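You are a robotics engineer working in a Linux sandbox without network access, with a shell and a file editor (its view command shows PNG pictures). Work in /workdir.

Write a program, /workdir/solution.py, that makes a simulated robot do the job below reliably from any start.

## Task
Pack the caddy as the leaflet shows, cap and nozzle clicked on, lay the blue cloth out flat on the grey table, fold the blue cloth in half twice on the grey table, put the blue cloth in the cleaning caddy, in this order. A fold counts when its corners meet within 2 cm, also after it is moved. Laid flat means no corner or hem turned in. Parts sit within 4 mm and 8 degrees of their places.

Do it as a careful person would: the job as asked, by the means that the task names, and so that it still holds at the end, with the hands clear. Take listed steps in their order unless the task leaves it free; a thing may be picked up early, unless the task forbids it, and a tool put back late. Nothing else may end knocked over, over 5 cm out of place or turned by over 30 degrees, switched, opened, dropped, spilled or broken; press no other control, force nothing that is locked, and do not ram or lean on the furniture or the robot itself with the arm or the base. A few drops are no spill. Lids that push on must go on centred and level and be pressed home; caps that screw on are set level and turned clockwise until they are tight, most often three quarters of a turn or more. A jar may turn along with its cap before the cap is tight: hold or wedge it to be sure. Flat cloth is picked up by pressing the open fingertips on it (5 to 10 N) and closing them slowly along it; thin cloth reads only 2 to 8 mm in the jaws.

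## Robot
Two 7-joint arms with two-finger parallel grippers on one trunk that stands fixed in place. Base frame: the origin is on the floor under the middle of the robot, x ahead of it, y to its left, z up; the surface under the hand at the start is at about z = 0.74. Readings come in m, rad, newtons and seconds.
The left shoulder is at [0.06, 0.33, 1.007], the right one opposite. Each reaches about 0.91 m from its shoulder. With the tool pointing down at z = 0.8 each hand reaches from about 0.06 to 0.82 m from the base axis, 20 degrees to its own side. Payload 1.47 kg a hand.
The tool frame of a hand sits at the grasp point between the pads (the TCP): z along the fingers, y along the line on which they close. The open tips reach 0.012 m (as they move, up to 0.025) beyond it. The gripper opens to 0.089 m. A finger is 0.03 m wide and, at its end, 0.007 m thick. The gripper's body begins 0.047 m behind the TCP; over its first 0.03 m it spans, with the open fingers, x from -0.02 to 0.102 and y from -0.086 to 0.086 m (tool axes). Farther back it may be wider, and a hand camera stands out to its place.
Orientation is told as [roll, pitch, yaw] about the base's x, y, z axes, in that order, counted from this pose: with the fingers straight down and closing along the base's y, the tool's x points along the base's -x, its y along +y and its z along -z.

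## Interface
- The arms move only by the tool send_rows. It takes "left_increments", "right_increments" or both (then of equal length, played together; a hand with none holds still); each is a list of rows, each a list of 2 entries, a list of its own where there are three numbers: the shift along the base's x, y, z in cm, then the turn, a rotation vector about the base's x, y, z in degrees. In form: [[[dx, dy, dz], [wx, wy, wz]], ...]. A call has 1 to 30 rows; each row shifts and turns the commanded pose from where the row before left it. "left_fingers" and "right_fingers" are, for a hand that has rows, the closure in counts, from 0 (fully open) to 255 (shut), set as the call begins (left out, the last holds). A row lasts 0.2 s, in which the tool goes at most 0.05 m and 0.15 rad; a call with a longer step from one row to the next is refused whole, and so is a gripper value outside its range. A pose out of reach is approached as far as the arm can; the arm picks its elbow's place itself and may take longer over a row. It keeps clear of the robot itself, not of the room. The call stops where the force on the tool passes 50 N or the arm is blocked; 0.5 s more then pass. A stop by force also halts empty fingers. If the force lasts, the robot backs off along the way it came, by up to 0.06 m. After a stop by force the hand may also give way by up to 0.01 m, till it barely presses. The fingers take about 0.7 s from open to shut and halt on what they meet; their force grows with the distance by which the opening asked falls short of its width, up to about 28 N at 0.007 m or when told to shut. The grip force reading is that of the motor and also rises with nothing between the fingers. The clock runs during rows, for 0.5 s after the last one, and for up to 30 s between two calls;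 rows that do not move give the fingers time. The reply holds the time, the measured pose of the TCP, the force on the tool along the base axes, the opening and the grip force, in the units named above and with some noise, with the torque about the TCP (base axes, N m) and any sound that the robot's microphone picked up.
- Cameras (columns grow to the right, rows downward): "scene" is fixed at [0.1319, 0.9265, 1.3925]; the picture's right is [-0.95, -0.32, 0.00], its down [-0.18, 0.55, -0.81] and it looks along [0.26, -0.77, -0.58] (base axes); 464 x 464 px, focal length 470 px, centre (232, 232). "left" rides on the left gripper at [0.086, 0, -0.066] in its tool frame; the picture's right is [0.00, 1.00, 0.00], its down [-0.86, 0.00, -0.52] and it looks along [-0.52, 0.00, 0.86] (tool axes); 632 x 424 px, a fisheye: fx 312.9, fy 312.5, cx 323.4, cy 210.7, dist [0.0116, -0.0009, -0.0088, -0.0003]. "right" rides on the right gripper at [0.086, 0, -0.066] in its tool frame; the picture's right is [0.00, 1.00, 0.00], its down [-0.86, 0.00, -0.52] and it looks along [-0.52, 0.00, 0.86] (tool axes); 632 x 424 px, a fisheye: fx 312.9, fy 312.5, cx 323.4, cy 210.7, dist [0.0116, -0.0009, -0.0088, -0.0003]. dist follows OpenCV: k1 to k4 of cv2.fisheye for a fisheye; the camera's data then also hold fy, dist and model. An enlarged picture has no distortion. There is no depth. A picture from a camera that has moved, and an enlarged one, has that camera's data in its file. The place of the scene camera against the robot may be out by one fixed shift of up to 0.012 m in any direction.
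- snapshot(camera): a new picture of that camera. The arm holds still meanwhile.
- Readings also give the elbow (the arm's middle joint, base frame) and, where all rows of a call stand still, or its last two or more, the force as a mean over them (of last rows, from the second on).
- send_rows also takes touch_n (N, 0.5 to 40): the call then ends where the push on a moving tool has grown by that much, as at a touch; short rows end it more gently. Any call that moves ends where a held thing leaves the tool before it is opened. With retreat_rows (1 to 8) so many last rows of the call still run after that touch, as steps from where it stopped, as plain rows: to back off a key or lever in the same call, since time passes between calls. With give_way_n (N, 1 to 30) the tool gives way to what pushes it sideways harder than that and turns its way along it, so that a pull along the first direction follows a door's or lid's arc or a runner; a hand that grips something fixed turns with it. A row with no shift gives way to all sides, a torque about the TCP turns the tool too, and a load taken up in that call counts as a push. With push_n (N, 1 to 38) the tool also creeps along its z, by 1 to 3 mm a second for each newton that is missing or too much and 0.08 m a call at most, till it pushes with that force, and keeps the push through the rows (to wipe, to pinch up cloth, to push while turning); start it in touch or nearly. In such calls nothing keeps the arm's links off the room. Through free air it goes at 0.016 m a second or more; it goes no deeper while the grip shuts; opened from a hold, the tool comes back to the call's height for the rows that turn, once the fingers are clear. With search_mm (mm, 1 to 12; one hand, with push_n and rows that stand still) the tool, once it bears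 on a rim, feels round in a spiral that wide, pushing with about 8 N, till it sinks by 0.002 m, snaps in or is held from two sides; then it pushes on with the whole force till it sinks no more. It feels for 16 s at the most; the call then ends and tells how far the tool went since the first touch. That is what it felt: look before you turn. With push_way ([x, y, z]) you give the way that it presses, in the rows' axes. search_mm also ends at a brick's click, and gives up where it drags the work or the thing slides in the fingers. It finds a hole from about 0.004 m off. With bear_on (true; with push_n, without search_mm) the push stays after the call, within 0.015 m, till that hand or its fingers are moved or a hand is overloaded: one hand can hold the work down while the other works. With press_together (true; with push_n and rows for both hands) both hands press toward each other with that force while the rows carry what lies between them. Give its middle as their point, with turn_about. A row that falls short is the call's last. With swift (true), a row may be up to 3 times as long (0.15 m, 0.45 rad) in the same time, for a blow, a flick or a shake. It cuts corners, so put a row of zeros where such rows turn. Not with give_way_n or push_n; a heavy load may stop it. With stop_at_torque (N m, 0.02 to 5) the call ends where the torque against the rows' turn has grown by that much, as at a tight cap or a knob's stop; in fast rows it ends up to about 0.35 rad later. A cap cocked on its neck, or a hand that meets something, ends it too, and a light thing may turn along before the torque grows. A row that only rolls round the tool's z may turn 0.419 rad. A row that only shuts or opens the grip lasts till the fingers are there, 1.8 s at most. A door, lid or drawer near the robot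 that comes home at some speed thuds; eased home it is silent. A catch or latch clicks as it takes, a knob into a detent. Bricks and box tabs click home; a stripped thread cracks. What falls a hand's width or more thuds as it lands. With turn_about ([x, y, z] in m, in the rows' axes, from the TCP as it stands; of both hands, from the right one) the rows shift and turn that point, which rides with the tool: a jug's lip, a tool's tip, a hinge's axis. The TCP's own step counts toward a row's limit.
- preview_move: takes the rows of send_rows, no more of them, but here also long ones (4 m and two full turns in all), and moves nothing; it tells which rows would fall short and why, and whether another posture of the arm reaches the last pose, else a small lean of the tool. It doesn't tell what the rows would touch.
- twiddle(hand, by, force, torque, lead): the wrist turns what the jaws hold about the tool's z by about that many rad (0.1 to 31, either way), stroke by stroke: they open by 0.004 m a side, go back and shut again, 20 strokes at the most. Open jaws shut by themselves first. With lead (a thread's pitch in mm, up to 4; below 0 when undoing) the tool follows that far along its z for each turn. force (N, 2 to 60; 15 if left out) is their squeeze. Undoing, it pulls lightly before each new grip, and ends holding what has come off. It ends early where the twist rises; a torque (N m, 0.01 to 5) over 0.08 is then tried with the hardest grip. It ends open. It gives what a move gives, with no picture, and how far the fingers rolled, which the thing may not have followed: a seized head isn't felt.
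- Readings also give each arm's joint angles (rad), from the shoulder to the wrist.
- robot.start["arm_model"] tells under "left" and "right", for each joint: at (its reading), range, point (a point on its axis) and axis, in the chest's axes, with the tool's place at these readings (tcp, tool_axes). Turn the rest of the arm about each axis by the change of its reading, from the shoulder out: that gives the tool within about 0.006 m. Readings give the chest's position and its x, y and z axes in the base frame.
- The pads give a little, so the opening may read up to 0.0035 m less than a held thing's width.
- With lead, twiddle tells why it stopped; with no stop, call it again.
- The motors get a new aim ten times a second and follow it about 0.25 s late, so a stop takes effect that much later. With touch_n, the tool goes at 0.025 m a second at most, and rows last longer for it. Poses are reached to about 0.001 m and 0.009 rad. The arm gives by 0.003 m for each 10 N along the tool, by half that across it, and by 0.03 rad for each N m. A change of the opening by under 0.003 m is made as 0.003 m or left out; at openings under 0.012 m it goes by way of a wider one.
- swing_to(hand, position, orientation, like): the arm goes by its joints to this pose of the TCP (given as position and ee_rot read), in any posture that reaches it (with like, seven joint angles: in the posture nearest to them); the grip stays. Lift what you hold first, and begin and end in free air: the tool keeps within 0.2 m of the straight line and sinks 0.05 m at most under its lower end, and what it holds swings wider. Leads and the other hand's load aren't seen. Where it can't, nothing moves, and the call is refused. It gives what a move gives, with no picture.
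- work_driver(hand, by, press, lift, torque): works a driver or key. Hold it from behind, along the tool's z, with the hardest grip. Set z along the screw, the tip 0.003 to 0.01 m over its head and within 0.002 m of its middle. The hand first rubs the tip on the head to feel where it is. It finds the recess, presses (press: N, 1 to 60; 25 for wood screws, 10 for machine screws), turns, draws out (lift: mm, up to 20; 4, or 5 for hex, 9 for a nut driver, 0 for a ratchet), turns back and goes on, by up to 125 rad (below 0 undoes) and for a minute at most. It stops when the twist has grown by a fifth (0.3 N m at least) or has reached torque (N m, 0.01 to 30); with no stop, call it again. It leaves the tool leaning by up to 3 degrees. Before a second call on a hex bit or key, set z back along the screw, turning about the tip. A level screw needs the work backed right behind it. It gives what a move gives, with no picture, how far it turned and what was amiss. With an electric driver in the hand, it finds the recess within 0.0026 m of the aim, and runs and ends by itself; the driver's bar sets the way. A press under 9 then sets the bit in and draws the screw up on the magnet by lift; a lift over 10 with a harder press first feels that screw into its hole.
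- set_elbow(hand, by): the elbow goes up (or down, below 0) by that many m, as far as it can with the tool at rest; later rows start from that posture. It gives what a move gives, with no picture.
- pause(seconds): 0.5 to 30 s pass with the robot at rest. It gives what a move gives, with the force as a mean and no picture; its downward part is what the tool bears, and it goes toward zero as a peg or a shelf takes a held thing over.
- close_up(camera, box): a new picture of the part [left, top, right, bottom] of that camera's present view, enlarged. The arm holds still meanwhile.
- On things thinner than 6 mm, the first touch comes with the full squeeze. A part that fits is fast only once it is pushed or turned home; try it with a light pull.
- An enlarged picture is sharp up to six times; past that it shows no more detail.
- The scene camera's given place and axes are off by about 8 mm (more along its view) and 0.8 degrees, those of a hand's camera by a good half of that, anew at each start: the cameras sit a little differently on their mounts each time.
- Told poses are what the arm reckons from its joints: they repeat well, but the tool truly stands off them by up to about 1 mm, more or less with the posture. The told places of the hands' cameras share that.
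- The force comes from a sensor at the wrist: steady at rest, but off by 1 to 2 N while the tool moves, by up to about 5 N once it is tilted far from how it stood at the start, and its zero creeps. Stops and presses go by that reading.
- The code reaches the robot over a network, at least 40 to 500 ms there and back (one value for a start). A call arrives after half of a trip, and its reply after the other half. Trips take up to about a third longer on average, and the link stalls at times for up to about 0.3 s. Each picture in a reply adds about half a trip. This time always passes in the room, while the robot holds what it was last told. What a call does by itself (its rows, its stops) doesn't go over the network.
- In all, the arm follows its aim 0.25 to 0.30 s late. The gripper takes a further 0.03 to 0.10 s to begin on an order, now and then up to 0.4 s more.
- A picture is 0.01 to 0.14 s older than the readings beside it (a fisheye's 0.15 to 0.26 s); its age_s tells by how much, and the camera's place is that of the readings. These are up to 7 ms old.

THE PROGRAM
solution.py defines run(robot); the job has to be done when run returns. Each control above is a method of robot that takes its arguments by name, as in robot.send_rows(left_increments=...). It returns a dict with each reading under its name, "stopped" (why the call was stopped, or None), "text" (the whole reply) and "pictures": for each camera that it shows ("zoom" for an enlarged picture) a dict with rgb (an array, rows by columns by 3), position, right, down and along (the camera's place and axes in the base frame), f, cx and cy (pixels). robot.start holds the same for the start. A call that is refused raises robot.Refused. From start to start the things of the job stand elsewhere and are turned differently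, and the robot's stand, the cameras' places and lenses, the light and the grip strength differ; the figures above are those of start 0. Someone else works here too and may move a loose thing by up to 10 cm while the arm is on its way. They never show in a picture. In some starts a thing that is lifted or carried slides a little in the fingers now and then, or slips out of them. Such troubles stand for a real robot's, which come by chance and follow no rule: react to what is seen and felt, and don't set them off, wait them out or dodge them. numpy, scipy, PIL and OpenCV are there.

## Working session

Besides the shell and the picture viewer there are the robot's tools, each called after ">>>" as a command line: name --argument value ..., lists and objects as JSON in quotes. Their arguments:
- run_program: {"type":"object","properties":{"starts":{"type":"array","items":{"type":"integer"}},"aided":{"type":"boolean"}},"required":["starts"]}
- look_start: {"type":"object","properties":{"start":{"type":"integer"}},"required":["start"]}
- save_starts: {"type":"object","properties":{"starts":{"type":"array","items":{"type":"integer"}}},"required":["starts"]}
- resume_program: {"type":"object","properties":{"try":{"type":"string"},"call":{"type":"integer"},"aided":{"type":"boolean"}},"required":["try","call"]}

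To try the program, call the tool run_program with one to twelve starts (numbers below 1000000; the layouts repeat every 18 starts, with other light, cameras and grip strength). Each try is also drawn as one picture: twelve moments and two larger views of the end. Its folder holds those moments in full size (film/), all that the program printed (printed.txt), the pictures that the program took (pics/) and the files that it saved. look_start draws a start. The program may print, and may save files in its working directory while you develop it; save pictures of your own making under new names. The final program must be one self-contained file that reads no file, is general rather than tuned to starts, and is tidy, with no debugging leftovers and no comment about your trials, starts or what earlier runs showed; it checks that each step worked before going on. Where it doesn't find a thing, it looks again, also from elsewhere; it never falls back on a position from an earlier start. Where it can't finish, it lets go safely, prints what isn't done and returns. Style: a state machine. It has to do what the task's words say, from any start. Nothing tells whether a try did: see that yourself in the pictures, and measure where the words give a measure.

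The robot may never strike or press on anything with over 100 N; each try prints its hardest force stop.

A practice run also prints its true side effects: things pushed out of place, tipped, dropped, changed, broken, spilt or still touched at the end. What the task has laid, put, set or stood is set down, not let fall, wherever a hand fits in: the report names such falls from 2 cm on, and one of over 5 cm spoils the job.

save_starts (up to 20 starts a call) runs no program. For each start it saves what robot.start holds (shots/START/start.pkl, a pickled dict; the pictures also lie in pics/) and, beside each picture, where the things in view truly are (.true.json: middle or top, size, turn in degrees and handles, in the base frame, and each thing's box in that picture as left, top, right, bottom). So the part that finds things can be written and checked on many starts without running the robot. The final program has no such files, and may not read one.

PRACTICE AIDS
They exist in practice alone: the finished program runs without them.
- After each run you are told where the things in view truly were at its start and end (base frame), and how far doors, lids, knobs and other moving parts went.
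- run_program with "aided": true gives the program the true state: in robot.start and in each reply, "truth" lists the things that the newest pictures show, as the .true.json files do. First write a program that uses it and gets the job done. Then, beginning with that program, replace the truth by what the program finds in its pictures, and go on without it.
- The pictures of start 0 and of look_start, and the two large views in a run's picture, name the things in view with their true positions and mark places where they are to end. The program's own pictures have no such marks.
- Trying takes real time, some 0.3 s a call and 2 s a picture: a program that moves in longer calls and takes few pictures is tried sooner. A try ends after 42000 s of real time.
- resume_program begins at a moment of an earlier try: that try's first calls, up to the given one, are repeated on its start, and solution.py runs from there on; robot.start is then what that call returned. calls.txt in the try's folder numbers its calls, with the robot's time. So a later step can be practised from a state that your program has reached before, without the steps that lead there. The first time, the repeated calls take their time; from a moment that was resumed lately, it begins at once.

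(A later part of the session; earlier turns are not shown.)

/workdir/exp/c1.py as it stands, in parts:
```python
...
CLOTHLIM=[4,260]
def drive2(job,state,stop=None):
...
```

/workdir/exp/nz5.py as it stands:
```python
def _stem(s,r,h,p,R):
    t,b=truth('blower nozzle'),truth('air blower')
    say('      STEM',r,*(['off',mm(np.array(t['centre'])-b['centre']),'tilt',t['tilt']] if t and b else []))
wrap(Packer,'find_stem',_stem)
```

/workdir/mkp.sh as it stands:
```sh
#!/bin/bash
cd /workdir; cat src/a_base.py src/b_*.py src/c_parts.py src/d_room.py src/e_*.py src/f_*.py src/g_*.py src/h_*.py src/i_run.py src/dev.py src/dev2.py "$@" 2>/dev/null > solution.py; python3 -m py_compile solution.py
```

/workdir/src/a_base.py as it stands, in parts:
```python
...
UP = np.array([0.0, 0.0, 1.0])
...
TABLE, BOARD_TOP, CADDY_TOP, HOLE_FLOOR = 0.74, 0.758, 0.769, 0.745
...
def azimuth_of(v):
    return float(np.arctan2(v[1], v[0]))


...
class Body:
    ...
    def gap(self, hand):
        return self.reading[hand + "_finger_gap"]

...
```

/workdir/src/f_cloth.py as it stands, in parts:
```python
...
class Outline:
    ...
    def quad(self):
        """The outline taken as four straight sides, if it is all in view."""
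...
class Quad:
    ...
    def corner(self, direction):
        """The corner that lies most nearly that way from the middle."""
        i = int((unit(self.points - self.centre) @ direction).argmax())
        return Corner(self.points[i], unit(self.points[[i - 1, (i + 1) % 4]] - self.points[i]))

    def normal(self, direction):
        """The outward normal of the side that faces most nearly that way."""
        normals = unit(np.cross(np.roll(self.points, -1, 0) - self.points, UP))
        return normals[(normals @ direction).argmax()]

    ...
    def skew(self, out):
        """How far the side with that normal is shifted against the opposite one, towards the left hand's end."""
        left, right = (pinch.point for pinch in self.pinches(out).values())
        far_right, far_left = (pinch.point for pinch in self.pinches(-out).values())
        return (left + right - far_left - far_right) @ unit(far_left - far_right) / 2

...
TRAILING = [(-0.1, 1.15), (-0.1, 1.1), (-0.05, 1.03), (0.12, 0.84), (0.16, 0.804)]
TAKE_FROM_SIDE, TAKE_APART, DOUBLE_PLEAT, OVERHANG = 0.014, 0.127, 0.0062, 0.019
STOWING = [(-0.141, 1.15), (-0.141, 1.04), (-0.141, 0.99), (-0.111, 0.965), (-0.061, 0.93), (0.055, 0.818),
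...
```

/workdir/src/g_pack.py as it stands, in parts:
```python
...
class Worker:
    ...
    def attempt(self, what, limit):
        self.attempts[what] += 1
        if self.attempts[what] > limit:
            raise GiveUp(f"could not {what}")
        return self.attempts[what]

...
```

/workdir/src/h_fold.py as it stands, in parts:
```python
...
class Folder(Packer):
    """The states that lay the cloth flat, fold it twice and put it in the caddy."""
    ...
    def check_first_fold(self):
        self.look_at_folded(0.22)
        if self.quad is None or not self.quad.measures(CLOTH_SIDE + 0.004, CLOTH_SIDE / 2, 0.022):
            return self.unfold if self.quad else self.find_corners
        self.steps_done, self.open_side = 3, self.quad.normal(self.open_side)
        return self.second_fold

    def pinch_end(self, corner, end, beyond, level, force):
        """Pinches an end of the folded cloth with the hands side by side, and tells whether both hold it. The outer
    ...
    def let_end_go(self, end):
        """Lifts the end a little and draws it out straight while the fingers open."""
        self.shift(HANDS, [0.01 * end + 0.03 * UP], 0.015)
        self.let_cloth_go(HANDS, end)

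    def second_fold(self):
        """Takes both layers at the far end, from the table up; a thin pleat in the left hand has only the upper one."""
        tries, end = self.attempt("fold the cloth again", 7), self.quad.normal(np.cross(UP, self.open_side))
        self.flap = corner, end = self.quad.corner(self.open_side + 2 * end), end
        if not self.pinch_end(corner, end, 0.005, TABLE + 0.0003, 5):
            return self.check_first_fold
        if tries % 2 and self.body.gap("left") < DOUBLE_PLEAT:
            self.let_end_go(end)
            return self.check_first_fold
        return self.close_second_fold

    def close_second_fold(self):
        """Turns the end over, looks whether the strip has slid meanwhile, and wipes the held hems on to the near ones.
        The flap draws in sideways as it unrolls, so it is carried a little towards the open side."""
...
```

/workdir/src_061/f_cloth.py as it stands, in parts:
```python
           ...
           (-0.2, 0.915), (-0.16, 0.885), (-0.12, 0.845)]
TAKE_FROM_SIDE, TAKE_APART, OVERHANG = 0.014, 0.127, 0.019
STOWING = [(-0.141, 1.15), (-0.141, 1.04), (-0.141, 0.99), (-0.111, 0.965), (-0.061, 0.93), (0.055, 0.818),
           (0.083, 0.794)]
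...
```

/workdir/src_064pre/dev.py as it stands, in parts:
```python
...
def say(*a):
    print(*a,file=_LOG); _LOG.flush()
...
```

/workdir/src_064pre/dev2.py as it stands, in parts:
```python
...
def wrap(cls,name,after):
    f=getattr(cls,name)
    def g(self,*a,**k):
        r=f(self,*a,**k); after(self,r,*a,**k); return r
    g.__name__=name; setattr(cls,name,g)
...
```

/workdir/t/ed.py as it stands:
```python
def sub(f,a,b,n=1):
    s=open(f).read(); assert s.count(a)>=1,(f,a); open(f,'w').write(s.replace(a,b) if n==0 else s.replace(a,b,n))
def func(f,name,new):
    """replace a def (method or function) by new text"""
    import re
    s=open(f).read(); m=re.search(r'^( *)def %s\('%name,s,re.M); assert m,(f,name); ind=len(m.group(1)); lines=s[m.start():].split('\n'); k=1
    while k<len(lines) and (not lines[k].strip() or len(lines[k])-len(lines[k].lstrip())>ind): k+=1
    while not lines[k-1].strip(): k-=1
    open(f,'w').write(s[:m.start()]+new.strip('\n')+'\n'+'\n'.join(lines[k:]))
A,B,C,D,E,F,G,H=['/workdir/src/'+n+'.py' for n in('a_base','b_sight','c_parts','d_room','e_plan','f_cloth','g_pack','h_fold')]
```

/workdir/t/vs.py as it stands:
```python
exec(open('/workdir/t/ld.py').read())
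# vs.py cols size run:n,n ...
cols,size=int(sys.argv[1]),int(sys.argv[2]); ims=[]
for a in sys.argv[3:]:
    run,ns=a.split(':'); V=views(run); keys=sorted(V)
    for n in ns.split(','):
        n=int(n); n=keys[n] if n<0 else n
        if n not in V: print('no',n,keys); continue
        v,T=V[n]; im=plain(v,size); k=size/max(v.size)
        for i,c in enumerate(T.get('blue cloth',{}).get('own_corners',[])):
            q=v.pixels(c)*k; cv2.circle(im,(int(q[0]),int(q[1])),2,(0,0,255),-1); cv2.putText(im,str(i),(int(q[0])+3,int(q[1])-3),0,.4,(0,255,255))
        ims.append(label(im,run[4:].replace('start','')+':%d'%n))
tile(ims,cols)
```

>>> run_program --starts '[161,162,167,169,171,143,170,165]' --aided true

```text
start 161: the program ran to its end; ended at 143 s after 79 calls; force stops 0; side effects: none; picture: runs/066_start161/film.png
truly, at the start (base frame, m): cleaning caddy middle [0.434, -0.47, 0.755], turned 94.0 degrees; screen spray middle [0.387, 0.133, 0.758], turned -3.0 degrees; keyboard brush middle [0.375, 0.266, 0.802], turned -92.0 degrees; air blower middle [0.487, 0.373, 0.766], turned 166.0 degrees; spray cap middle [0.472, 0.245, 0.773], turned 160.0 degrees; blower nozzle middle [0.396, 0.301, 0.764], turned -120.0 degrees; blue cloth middle [0.444, -0.077, 0.762], its own corners [[0.463, 0.032, 0.741], [0.378, -0.065, 0.741], [0.396, -0.206, 0.741], [0.536, -0.009, 0.742]], 27% lying open; grey table top [0.595, -0.085, 0.74], turned 90.0 degrees; cleaning caddy top [0.47, -0.467, 0.745], turned 94.0 degrees; parts board middle [0.375, 0.266, 0.753], turned -92.0 degrees; teal t-shirt middle [0.813, -0.486, 0.776], its own corners (two of the hem, then the upper outer ends) [[0.734, -0.49, 0.745], [0.806, -0.482, 0.745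], [0.862, -0.584, 0.745], [0.758, -0.409, 0.745]], the middle of its top edge [0.897, -0.509, 0.749], 20% lying open
truly, at the end (base frame, m): cleaning caddy middle [0.434, -0.47, 0.755], turned 94.0 degrees; screen spray middle [0.387, 0.133, 0.758], turned -3.0 degrees; keyboard brush middle [0.375, 0.266, 0.802], turned -92.0 degrees; air blower middle [0.487, 0.373, 0.766], turned 166.0 degrees; spray cap middle [0.472, 0.245, 0.773], turned 160.0 degrees; blower nozzle middle [0.396, 0.301, 0.764], turned -120.0 degrees; blue cloth middle [0.341, -0.072, 0.744], its own corners [[0.233, -0.124, 0.744], [0.233, -0.123, 0.752], [0.235, -0.122, 0.753], [0.237, -0.126, 0.741]], 27% lying open; grey table top [0.595, -0.085, 0.74], turned 90.0 degrees; cleaning caddy top [0.47, -0.467, 0.745], turned 94.0 degrees
0 packed 4 done t=143 open 0.27 top 19 SPREAD xy 4 3d 12 [[-2, 0, 3], [-2, 1, 11],

start 162: the program ran to its end; ended at 162 s after 82 calls; force stops 0; side effects: none; picture: runs/066_start162/film.png
truly, at the start (base frame, m): cleaning caddy middle [0.472, -0.429, 0.755], turned 90.0 degrees; screen spray middle [0.522, 0.172, 0.758], turned -156.0 degrees; keyboard brush middle [0.402, 0.252, 0.802], turned -66.0 degrees; air blower middle [0.544, 0.315, 0.805], turned 124.0 degrees; spray cap middle [0.347, 0.208, 0.773], turned 173.0 degrees; blower nozzle middle [0.436, 0.308, 0.764], turned -93.0 degrees; blue cloth middle [0.446, -0.007, 0.761], its own corners [[0.474, 0.104, 0.741], [0.386, -0.002, 0.741], [0.39, -0.12, 0.741], [0.54, 0.032, 0.744]], 24% lying open; grey table top [0.595, -0.085, 0.74], turned 90.0 degrees; cleaning caddy top [0.508, -0.429, 0.745], turned 90.0 degrees; parts board middle [0.402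, 0.252, 0.753], turned -66.0 degrees
truly, at the end (base frame, m): cleaning caddy middle [0.472, -0.429, 0.755], turned 90.0 degrees; screen spray middle [0.522, 0.172, 0.758], turned -156.0 degrees; keyboard brush middle [0.402, 0.252, 0.802], turned -66.0 degrees; air blower middle [0.544, 0.315, 0.805], turned 124.0 degrees; spray cap middle [0.347, 0.208, 0.773], turned 173.0 degrees; blower nozzle middle [0.436, 0.308, 0.764], turned -93.0 degrees; blue cloth middle [0.354, -0.016, 0.744], its own corners [[0.257, -0.088, 0.742], [0.254, -0.073, 0.748], [0.253, -0.076, 0.756], [0.264, -0.084, 0.741]], 27% lying open; grey table top [0.595, -0.085, 0.74], turned 90.0 degrees; cleaning caddy top [0.508, -0.429, 0.745], turned 90.0 degrees; parts board middle [0.402, 0.252, 0.753], turned -66.0 degrees
0 packed 4 done t=161 open 0.27 top 20 SPREAD xy 15 3d 20 [[0, -8, 1], [-3, 7, 7],

start 167: the program ran to its end; ended at 150 s after 77 calls; force stops 0; side effects: none; picture: runs/066_start167/film.png
truly, at the start (base frame, m): cleaning caddy middle [0.417, -0.348, 0.755], turned 25.0 degrees; screen spray middle [0.561, 0.254, 0.758], turned -175.0 degrees; keyboard brush middle [0.393, 0.349, 0.802], turned -86.0 degrees; air blower middle [0.533, 0.464, 0.766], turned -2.0 degrees; spray cap middle [0.336, 0.379, 0.773], turned 66.0 degrees; blower nozzle middle [0.205, 0.307, 0.746], turned -29.0 degrees; blue cloth middle [0.45, 0.09, 0.759], its own corners [[0.491, 0.197, 0.741], [0.421, 0.1, 0.741], [0.368, -0.042, 0.741], [0.555, 0.11, 0.742]], 26% lying open; grey table top [0.595, 0.015, 0.74], turned 90.0 degrees; cleaning caddy top [0.432, -0.381, 0.745], turned 25.0 degrees; parts board middle [0.393, 0.349, 0.753], turned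 -86.0 degrees
truly, at the end (base frame, m): cleaning caddy middle [0.417, -0.348, 0.755], turned 25.0 degrees; screen spray middle [0.561, 0.254, 0.758], turned -175.0 degrees; keyboard brush middle [0.393, 0.349, 0.802], turned -86.0 degrees; air blower middle [0.533, 0.464, 0.766], turned -2.0 degrees; spray cap middle [0.336, 0.379, 0.773], turned 66.0 degrees; blower nozzle middle [0.205, 0.307, 0.746], turned -29.0 degrees; blue cloth middle [0.404, 0.037, 0.744], its own corners [[0.306, -0.034, 0.742], [0.306, -0.025, 0.752], [0.308, -0.028, 0.753], [0.313, -0.03, 0.741]], 27% lying open; grey table top [0.595, 0.015, 0.74], turned 90.0 degrees; cleaning caddy top [0.432, -0.381, 0.745], turned 25.0 degrees; parts board middle [0.393, 0.349, 0.753], turned -86.0 degrees
0 packed 4 done t=150 open 0.27 top 17 SPREAD xy 9 3d 13 [[-2, -5, 1], [-2, 4, 11]

start 169: the program ran to its end; ended at 178 s after 77 calls; force stops 0; side effects: none; picture: runs/066_start169/film.png
truly, at the start (base frame, m): cleaning caddy middle [0.426, -0.499, 0.755], turned 35.0 degrees; screen spray middle [0.435, 0.359, 0.811], turned 170.0 degrees; keyboard brush middle [0.53, 0.314, 0.802], turned -101.0 degrees; air blower middle [0.678, 0.253, 0.805], turned 65.0 degrees; spray cap middle [0.376, 0.33, 0.773], turned -13.0 degrees; blower nozzle middle [0.601, 0.265, 0.764], turned 72.0 degrees; blue cloth middle [0.484, -0.026, 0.759], its own corners [[0.514, 0.082, 0.741], [0.456, -0.024, 0.741], [0.409, -0.156, 0.741], [0.592, 0.017, 0.744]], 27% lying open; grey table top [0.595, -0.085, 0.74], turned 90.0 degrees; cleaning caddy top [0.447, -0.529, 0.745], turned 35.0 degrees; parts board middle [0.53, 0.314, 0.753], turned -101.0 degrees
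truly, at the end (base frame, m): cleaning caddy middle [0.426, -0.499, 0.755], turned 35.0 degrees; screen spray middle [0.435, 0.359, 0.811], turned 170.0 degrees; keyboard brush middle [0.53, 0.314, 0.802], turned -101.0 degrees; air blower middle [0.678, 0.253, 0.805], turned 65.0 degrees; spray cap middle [0.376, 0.33, 0.773], turned -13.0 degrees; blower nozzle middle [0.601, 0.265, 0.764], turned 72.0 degrees; blue cloth middle [0.398, 0.034, 0.744], its own corners [[0.298, -0.033, 0.741], [0.3, -0.034, 0.754], [0.305, -0.037, 0.754], [0.302, -0.024, 0.741]], 26% lying open; grey table top [0.595, -0.085, 0.74], turned 90.0 degrees; cleaning caddy top [0.447, -0.529, 0.745], turned 35.0 degrees
0 packed 4 done t=177 open 0.26 top 24 SPREAD xy 13 3d 18 [[-3, -1, 0], [-1, -2, 1

start 171: the program ran to its end; ended at 141 s after 77 calls; force stops 0; side effects: none; picture: runs/066_start171/film.png
truly, at the start (base frame, m): cleaning caddy middle [0.485, -0.422, 0.755], turned 75.0 degrees; screen spray middle [0.331, 0.294, 0.811], turned 116.0 degrees; keyboard brush middle [0.457, 0.334, 0.802], turned -73.0 degrees; air blower middle [0.541, 0.243, 0.766], turned 60.0 degrees; spray cap middle [0.413, 0.25, 0.754], turned -163.0 degrees; blower nozzle middle [0.553, 0.427, 0.754], turned 178.0 degrees; blue cloth middle [0.418, 0.067, 0.762], its own corners [[0.452, 0.169, 0.741], [0.358, 0.083, 0.741], [0.358, -0.044, 0.741], [0.514, 0.126, 0.742]], 25% lying open; grey table top [0.595, -0.035, 0.74], turned 90.0 degrees; cleaning caddy top [0.52, -0.432, 0.745], turned 75.0 degrees; parts board middle [0.457, 0.334, 0.753], turned -73.0 degrees
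truly, at the end (base frame, m): cleaning caddy middle [0.485, -0.422, 0.755], turned 75.0 degrees; screen spray middle [0.331, 0.294, 0.811], turned 116.0 degrees; keyboard brush middle [0.457, 0.334, 0.802], turned -73.0 degrees; air blower middle [0.541, 0.243, 0.766], turned 60.0 degrees; spray cap middle [0.413, 0.25, 0.754], turned -163.0 degrees; blower nozzle middle [0.553, 0.427, 0.754], turned 178.0 degrees; blue cloth middle [0.387, 0.039, 0.744], its own corners [[0.286, -0.024, 0.742], [0.287, -0.017, 0.758], [0.288, -0.022, 0.759], [0.29, -0.022, 0.741]], 26% lying open; grey table top [0.595, -0.035, 0.74], turned 90.0 degrees; cleaning caddy top [0.52, -0.432, 0.745], turned 75.0 degrees; parts board middle [0.457, 0.334, 0.753], turned -73.0 degrees
0 packed 4 done t=140 open 0.26 top 19 SPREAD xy 7 3d 18 [[-2, -3, 1], [-1, 4, 17]

start 143: the program ran to its end; ended at 162 s after 79 calls; force stops 0; side effects: none; picture: runs/066_start143/film.png
truly, at the start (base frame, m): cleaning caddy middle [0.434, -0.47, 0.755], turned 94.0 degrees; screen spray middle [0.387, 0.134, 0.758], turned -3.0 degrees; keyboard brush middle [0.375, 0.266, 0.802], turned -92.0 degrees; air blower middle [0.486, 0.373, 0.766], turned 166.0 degrees; spray cap middle [0.472, 0.245, 0.773], turned 160.0 degrees; blower nozzle middle [0.396, 0.301, 0.764], turned -120.0 degrees; blue cloth middle [0.444, -0.077, 0.762], its own corners [[0.463, 0.032, 0.741], [0.378, -0.064, 0.741], [0.397, -0.206, 0.741], [0.536, -0.008, 0.742]], 27% lying open; grey table top [0.595, -0.085, 0.74], turned 90.0 degrees; cleaning caddy top [0.47, -0.467, 0.745], turned 94.0 degrees; parts board middle [0.375, 0.266, 0.753], turned -92.0 degrees; teal t-shirt middle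 [0.813, -0.485, 0.776], its own corners (two of the hem, then the upper outer ends) [[0.734, -0.49, 0.745], [0.806, -0.482, 0.745], [0.863, -0.584, 0.745], [0.758, -0.409, 0.745]], the middle of its top edge [0.897, -0.508, 0.749], 20% lying open; returns basket middle [0.81, -0.495, 0.76], turned -90.0 degrees
truly, at the end (base frame, m): cleaning caddy middle [0.434, -0.47, 0.755], turned 94.0 degrees; screen spray middle [0.387, 0.134, 0.758], turned -3.0 degrees; keyboard brush middle [0.375, 0.266, 0.802], turned -92.0 degrees; air blower middle [0.486, 0.373, 0.766], turned 166.0 degrees; spray cap middle [0.472, 0.245, 0.773], turned 160.0 degrees; blower nozzle middle [0.396, 0.301, 0.764], turned -120.0 degrees; blue cloth middle [0.351, -0.082, 0.745], its own corners [[0.242, -0.137, 0.742], [0.243, -0.132, 0.752], [0.246, -0.139, 0.752], [0.243, -0.121, 0.741]], 26% lying open; grey table top [0.595, -0.085, 0.74], turned 90.0 degrees; cleaning caddy top [0.47, -0.467, 0.745], turned 94.0 degrees
0 packed 4 done t=161 open 0.26 top 26 SPREAD xy 18 3d 21 [[-2, -5, 1], [-1, 0, 11

start 170: the program ran to its end; ended at 174 s after 91 calls; force stops 0; side effects: none; picture: runs/066_start170/film.png
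truly, at the start (base frame, m): cleaning caddy middle [0.445, -0.357, 0.755], turned -143.0 degrees; screen spray middle [0.314, 0.271, 0.811], turned -145.0 degrees; keyboard brush middle [0.392, 0.246, 0.802], turned -106.0 degrees; air blower middle [0.61, 0.161, 0.766], turned 86.0 degrees; spray cap middle [0.421, 0.339, 0.755], turned -103.0 degrees; blower nozzle middle [0.265, 0.3, 0.764], turned 166.0 degrees; blue cloth middle [0.444, -0.012, 0.759], its own corners [[0.477, 0.078, 0.741], [0.372, 0.005, 0.741], [0.369, -0.109, 0.741], [0.568, 0.027, 0.746]], 28% lying open; grey table top [0.595, -0.085, 0.74], turned 90.0 degrees; cleaning caddy top [0.423, -0.328, 0.745], turned -143.0 degrees; parts board middle [0.392, 0.246, 0.753], turned -106.0 degrees
truly, at the end (base frame, m): cleaning caddy middle [0.445, -0.357, 0.755], turned -143.0 degrees; screen spray middle [0.316, 0.287, 0.811], turned -134.0 degrees; keyboard brush middle [0.397, 0.276, 0.802], turned -96.0 degrees; air blower middle [0.61, 0.161, 0.766], turned 86.0 degrees; spray cap middle [0.421, 0.339, 0.755], turned -103.0 degrees; blower nozzle middle [0.263, 0.307, 0.764], turned 175.0 degrees; blue cloth middle [0.374, 0.031, 0.744], its own corners [[0.277, -0.036, 0.742], [0.273, -0.033, 0.75], [0.273, -0.033, 0.752], [0.28, -0.038, 0.741]], 26% lying open; grey table top [0.595, -0.085, 0.74], turned 90.0 degrees; cleaning caddy top [0.423, -0.328, 0.745], turned -143.0 degrees; parts board middle [0.397, 0.276, 0.753], turned -96.0 degrees
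0 packed 4 done t=174 open 0.26 top 20 SPREAD xy 8 3d 13 [[1, -1, 1], [-3, 2, 9],

start 165: the program ran to its end; ended at 163 s after 84 calls; force stops 0; side effects: none; picture: runs/066_start165/film.png
truly, at the start (base frame, m): cleaning caddy middle [0.467, -0.447, 0.755], turned 127.0 degrees; screen spray middle [0.473, 0.212, 0.811], turned 85.0 degrees; keyboard brush middle [0.42, 0.249, 0.802], turned -102.0 degrees; air blower middle [0.56, 0.236, 0.805], turned -67.0 degrees; spray cap middle [0.302, 0.248, 0.773], turned 34.0 degrees; blower nozzle middle [0.343, 0.19, 0.746], turned -178.0 degrees; blue cloth middle [0.359, -0.024, 0.76], its own corners [[0.404, 0.068, 0.741], [0.307, 0.009, 0.741], [0.276, -0.134, 0.741], [0.471, -0.032, 0.741]], 25% lying open; grey table top [0.595, -0.085, 0.74], turned 90.0 degrees; cleaning caddy top [0.496, -0.425, 0.745], turned 127.0 degrees; parts board middle [0.42, 0.249, 0.753], turned -102.0 degrees; caddy leaflet middle [0.838, -0.096, 0.873], turned -87.0 degrees
truly, at the end (base frame, m): cleaning caddy middle [0.467, -0.447, 0.755], turned 127.0 degrees; screen spray middle [0.473, 0.212, 0.811], turned 85.0 degrees; keyboard brush middle [0.42, 0.249, 0.802], turned -102.0 degrees; air blower middle [0.56, 0.236, 0.805], turned -67.0 degrees; spray cap middle [0.302, 0.248, 0.773], turned 34.0 degrees; blower nozzle middle [0.343, 0.19, 0.746], turned -178.0 degrees; blue cloth middle [0.395, -0.019, 0.744], its own corners [[0.286, -0.074, 0.742], [0.285, -0.069, 0.752], [0.291, -0.07, 0.755], [0.291, -0.071, 0.741]], 27% lying open; grey table top [0.595, -0.085, 0.74], turned 90.0 degrees; cleaning caddy top [0.496, -0.425, 0.745], turned 127.0 degrees; parts board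 middle [0.42, 0.249, 0.753], turned -102.0 degrees
0 packed 4 done t=163 open 0.27 top 17 SPREAD xy 6 3d 14 [[-2, -3, 1], [-3, 2, 11]
```

```bash
cd /workdir; python3 t/cs.py 066; grep -h "ear \|out of reach" runs/066*/log.txt | cut -c1-140 | sort | uniq -c | head; grep -h "holds \[('l'.*'r'" runs/066_start16[127]/log.txt | tail -3
```

```text
066_143 . T L321 sk10 F1[1 15 4|5 -9 -2] g6.7/12.7 F1[1 15 5|0 -7 -2] g7.3/6.7 F2(18,21)
066_161 . T L320 sk11 F1[4 -1 -1|4 -4 -2] g7.6/6.8 F1[4 -1 -2|2 -2 -2] g7.9/7.6 F2(4,12)
066_162 . T L251 sk22 F1[8 1 0|8 -6 -2] g8.6/4.7 F1[7 1 0|3 -9 -2] g8.6/4.7 F2(15,20)
066_165 . T L255 sk11 F1[4 2 0|4 -3 -2] g8.0/6.4 F1[4 2 0|5 -1 -2] g8.4/8.8 F2(6,14)
066_167 . T L316 sk11 F1[7 3 0|3 -6 -2] g6.3/8.8 F1[7 4 0|2 -6 -2] g7.6/6.1 F2(9,13)
066_169 . T L317 sk10 F1[5 7 0|3 -4 -2] g8.4/7.3 F1[5 6 -1|0 -4 -2] g7.6/7.6 F2(13,18)
066_170 . . T L338 sk13 F1[4 -3 -1|0 -6 -2] F1[4 -2 -1|1 -4 -2] g8.0/6.5 F2(8,13)
066_171 . T L321 sk12 F1[4 3 -2|2 -7 -2] g9.9/7.5 F1[4 2 -2|3 -3 -2] g6.8/8.8 F2(7,18)
      8       ear False
      1    #59 send_rows TEXT left hand out of reach, approached as far as the arm can: row 2 (row 2: the arm is stretched; short by 0.013 m and 0.0
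      1    #59 send_rows TEXT left hand out of reach, approached as far as the arm can: row 2 (row 2: the arm is stretched; short by 0.026 m and 0.0
      2    #60 send_rows TEXT left hand out of reach, approached as far as the arm can: row 1 (row 1: the arm is stretched; short by 0.023 m and 0.0
      1    #64 send_rows TEXT left hand out of reach, approached as far as the arm can: row 2 (row 2: the arm is stretched; short by 0.027 m and 0.0
      1    #65 send_rows TEXT left hand out of reach, approached as far as the arm can: row 1 (row 1: the arm is stretched; short by 0.012 m and 0.0
      holds [('l', 2.3, 0.8453), ('r', 2.3, 0.8454)]
      holds [('l', 6.3, 0.7664), ('r', 8.8, 0.768)]
      holds [('l', 7.6, 0.7666), ('r', 6.1, 0.7677)]
```

```bash
cd /workdir && cat > t/lh.py <<'E'
import re,glob,sys
rows=[]
for f in sorted(glob.glob('runs/%s*/log.txt'%sys.argv[1])):
    L=[re.sub(r'\s+',' ',l).strip().replace('[ ','[') for l in open(f)]
    for i,l in enumerate(L):
        if ' CLOSE_FIRST_FOLD' in l and L[i-2].startswith('square') and ' C [[' in L[i-2]:
            nxt=[m for m in L[i+1:i+4] if 'CHECK_FIRST_FOLD' in m]
            if not nxt or 'MISS' not in nxt[0]: continue
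            C=eval(re.search(r'C (\[\[.*\]\])',L[i-2]).group(1)); low=sorted(sorted(C,key=lambda c:c[2])[:2])
            m=re.search(r'MISS (\d+) (\d+) (\[.*?\]) (\[.*?\])',nxt[0])
            rows.append((max(low[0][2],low[1][2]),f[5:-8].replace('_start','_'),low,re.search(r'square (.*?blunt \d+|None)',L[i-2]).group(1),L[i-2].split()[-1],'->',m.group(3),m.group(4)))
for r in sorted(rows)[-int(sys.argv[2]):]: print(*r)
print(len(rows))
E
python3 t/lh.py 0[56] 26
```

```text
9 065_167 [[296, -16, 9], [629, -107, 4]] C3[-5 -5] s0.40 blunt 1 #44 -> [7 3 -1] [3 -4 -2]
10 059_123 [[299, 8, 10], [634, -87, 1]] C3[-6 -4] s0.53 blunt 0 #181 -> [3 -1 -1] [2 -2 -2]
10 062_114 [[268, -2, 10], [594, -81, 1]] C3[-10 -5] s-0.84 blunt 4 #281 -> [11 -2 -7] [-1 -3 -2]
10 063_160 [[295, -17, 10], [634, -93, 4]] C1[-1 -5] s-0.42 blunt 0 #305 -> [0 9 2] [3 4 2]
11 055_112 [[267, 26, 11], [609, -47, 2]] C1[-7 -3] s0.46 blunt 0 #192 -> [-12 2 0] [-7 4 1]
11 055_119 [[298, -19, 1], [635, -105, 11]] C3[-2 0] s0.24 blunt 2 #175 -> [8 3 0] [9 -5 -2]
13 062_154 [[295, -13, 13], [628, -105, 5]] C3[-7 -2] s-0.09 blunt 1 #195 -> [5 -3 -1] [6 -5 -1]
14 065_169 [[297, -15, 14], [632, -108, 2]] C3[-6 -4] s-0.42 blunt 2 #44 -> [4 2 -1] [4 -5 -2]
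15 063_161 [[299, -13, 15], [635, -105, 1]] C3[-6 -7] s-0.74 blunt 2 #209 -> [2 2 -3] [4 -10 -2]
15 066_171 [[303, -13, 15], [639, -100, 2]] C3[-6 -5] s-0.57 blunt 2 #44 -> [4 3 -2] [2 -7 -2]
16 059_140 [[272, 33, 16], [610, -39, 1]] C3[-5 -4] s-0.47 blunt 2 #189 -> [6 -2 -6] [2 -2 -3]
16 066_161 [[242, -111, 16], [561, -252, 1]] C3[-8 -6] s-0.83 blunt 2 #44 -> [4 -1 -1] [4 -4 -2]
17 059_142 [[293, -15, 17], [632, -108, 1]] C3[-5 -5] s-1.05 blunt 3 #195 -> [2 1 -1] [4 -7 -2]
18 063_160 [[296, -15, 18], [634, -104, 1]] C3[-6 -6] s-1.29 blunt 3 #185 -> [-11 30 1] [9 -4 -2]
18 063_171 [[302, -14, 18], [640, -98, 1]] C3[-5 -6] s-1.24 blunt 3 #145 -> [4 2 -1] [5 -6 -2]
19 055_116 [[297, -16, 19], [631, -102, 2]] C3[-7 -6] s-1.31 blunt 3 #190 -> [4 0 -1] [-1 -1 -1]
19 055_117 [[301, -13, 19], [637, -101, 1]] C3[-8 -3] s-1.03 blunt 2 #177 -> [3 0 -2] [6 -6 -2]
19 055_121 [[239, -19, 19], [583, -75, 1]] C3[-6 -8] s-1.21 blunt 2 #194 -> [-5 12 -1] [6 -3 -2]
19 055_122 [[253, 20, 11], [584, -42, 19]] C0[-1 -3] s-0.03 blunt 0 #263 -> [0 1 2] [1 0 2]
19 059_135 [[300, -12, 19], [635, -104, 1]] C3[-6 -4] s-1.22 blunt 3 #161 -> [5 -2 -1] [8 -6 -2]
19 059_143 [[303, -12, 19], [637, -101, 1]] C3[-7 -5] s-1.37 blunt 3 #181 -> [5 1 -1] [1 -7 -2]
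19 065_143 [[245, -106, 19], [562, -251, 1]] C3[-6 -4] s-1.32 blunt 2 #44 -> [2 4 -1] [2 -9 -2]
19 065_161 [[243, -108, 19], [561, -252, 2]] C3[-8 -7] s-1.34 blunt 3 #44 -> [4 1 -1] [5 -5 -2]
19 065_171 [[303, -14, 19], [639, -101, 2]] C3[-7 -6] s-1.26 blunt 3 #44 -> [3 2 -1] [5 -7 -2]
19 066_143 [[245, -107, 19], [562, -253, 1]] C3[-6 -5] s-1.47 blunt 3 #44 -> [1 15 4] [5 -9 -2]
20 062_159 [[301, -8, 20], [631, -105, 1]] C3[-6 -3] s-1.73 blunt 3 #158 -> [2 11 4] [5 -5 -2]
65
```

```bash
cd /workdir && python3 t/vs.py 4 390 066_start143:44,45 066_start161:44 066_start171:44 062_start159:158 063_start160:185 055_start121:194 066_start167:44; grep -B1 -A1 "LAY_HALF" runs/066_start143/log.txt runs/066_start161/log.txt runs/066_start167/log.txt | cut -c1-200
```

```text
runs/066_start143/log.txt-      holds [('r', 2.7, 0.7658)]
runs/066_start143/log.txt:#41 t=84 real=267 LAY_HALF gaps 2.5 2.5 apart 305 open 0.11 top 373 C [[207, -160, 356], [519, -301, 357], [538, -301, 36], [205, -186, 39]]
runs/066_start143/log.txt-      holds [('l', 2.5, 0.8448), ('r', 2.5, 0.846)]
--
runs/066_start161/log.txt-      holds [('r', 2.9, 0.7663)]
runs/066_start161/log.txt:#41 t=73 real=248 LAY_HALF gaps 2.3 2.3 apart 306 open 0.12 top 374 C [[210, -161, 357], [519, -300, 358], [540, -299, 39], [204, -192, 38]]
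runs/066_start161/log.txt-      holds [('l', 2.3, 0.8458), ('r', 2.3, 0.8461)]
--
runs/066_start167/log.txt-      holds [('r', 2.7, 0.7668)]
runs/066_start167/log.txt:#41 t=81 real=246 LAY_HALF gaps 2.3 2.3 apart 304 open 0.12 top 372 C [[266, -73, 356], [593, -164, 355], [610, -158, 34], [265, -117, 40]]
runs/066_start167/log.txt-      holds [('l', 2.3, 0.8453), ('r', 2.3, 0.8454)]
```

View /workdir/v/a.png

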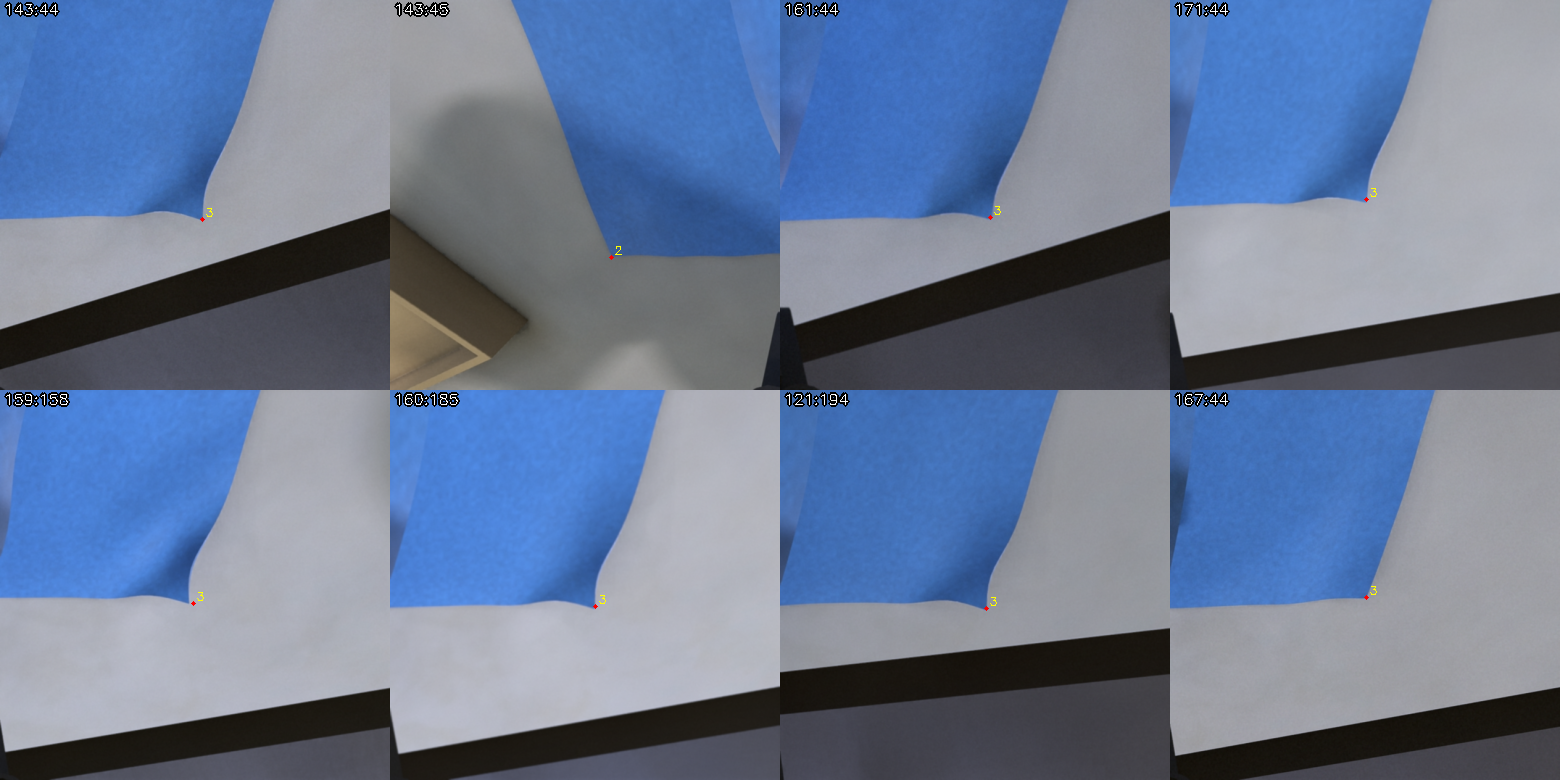

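```bash
cd /workdir && python3 - <<'E'
exec(open('t/ed.py').read())
func(H,'second_fold','''
    def second_fold(self):
        """Takes both layers at the far end, from the table up. A pleat that is too thin has only the upper layer, and
        one that is too thick has the lower hem jammed under the pad, from where it would slip."""
        tries, end = self.attempt("fold the cloth again", 9), self.quad.normal(np.cross(UP, self.open_side))
        self.flap = corner, end = self.quad.corner(self.open_side + 2 * end), end
        if not self.pinch_end(corner, end, 0.005, TABLE + 0.0003, 5):
            return self.check_first_fold
        if tries % 3 and not all(thin < self.body.gap(hand) < thick for hand, (thin, thick) in DOUBLE_PLEAT.items()):
            self.let_end_go(end)
            return self.check_first_fold
        return self.close_second_fold
''')
sub(F,'TAKE_FROM_SIDE, TAKE_APART, DOUBLE_PLEAT, OVERHANG = 0.014, 0.127, 0.0062, 0.019','TAKE_FROM_SIDE, TAKE_APART, OVERHANG = 0.014, 0.127, 0.019\nDOUBLE_PLEAT = {"left": (0.0062, 0.016), "right": (0.0045, 0.011)}')
E
cat > exp/full.py <<'E'
CLOTHLIM[:]=[7,480]
wrap(ClothPlanner,'side_to_lift',lambda s,r,q,*a:say('      lift side %d skew %d'%(np.degrees(azimuth_of(r)),1000*q.skew(r))))
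def experiment(robot):
    j=Folder(robot); drive2(j,j.look_round)
E
./mkp.sh exp/c1.py exp/nz5.py exp/full.py; python3 t/dry.py 2>&1 | tail -3; cp -r src src_067; python3 -c "print([(s,s%18) for s in (176,186,183,188,189,182,178,184,181,185,190,191)])"
```

```text
undefined set()
self attrs set()
unused ['run', 'show', 'zoom', 'layout', 'run', 'drive', 'ClothOnly', 'rep'] ['START']
[(176, 14), (186, 6), (183, 3), (188, 8), (189, 9), (182, 2), (178, 16), (184, 4), (181, 1), (185, 5), (190, 10), (191, 11)]
```

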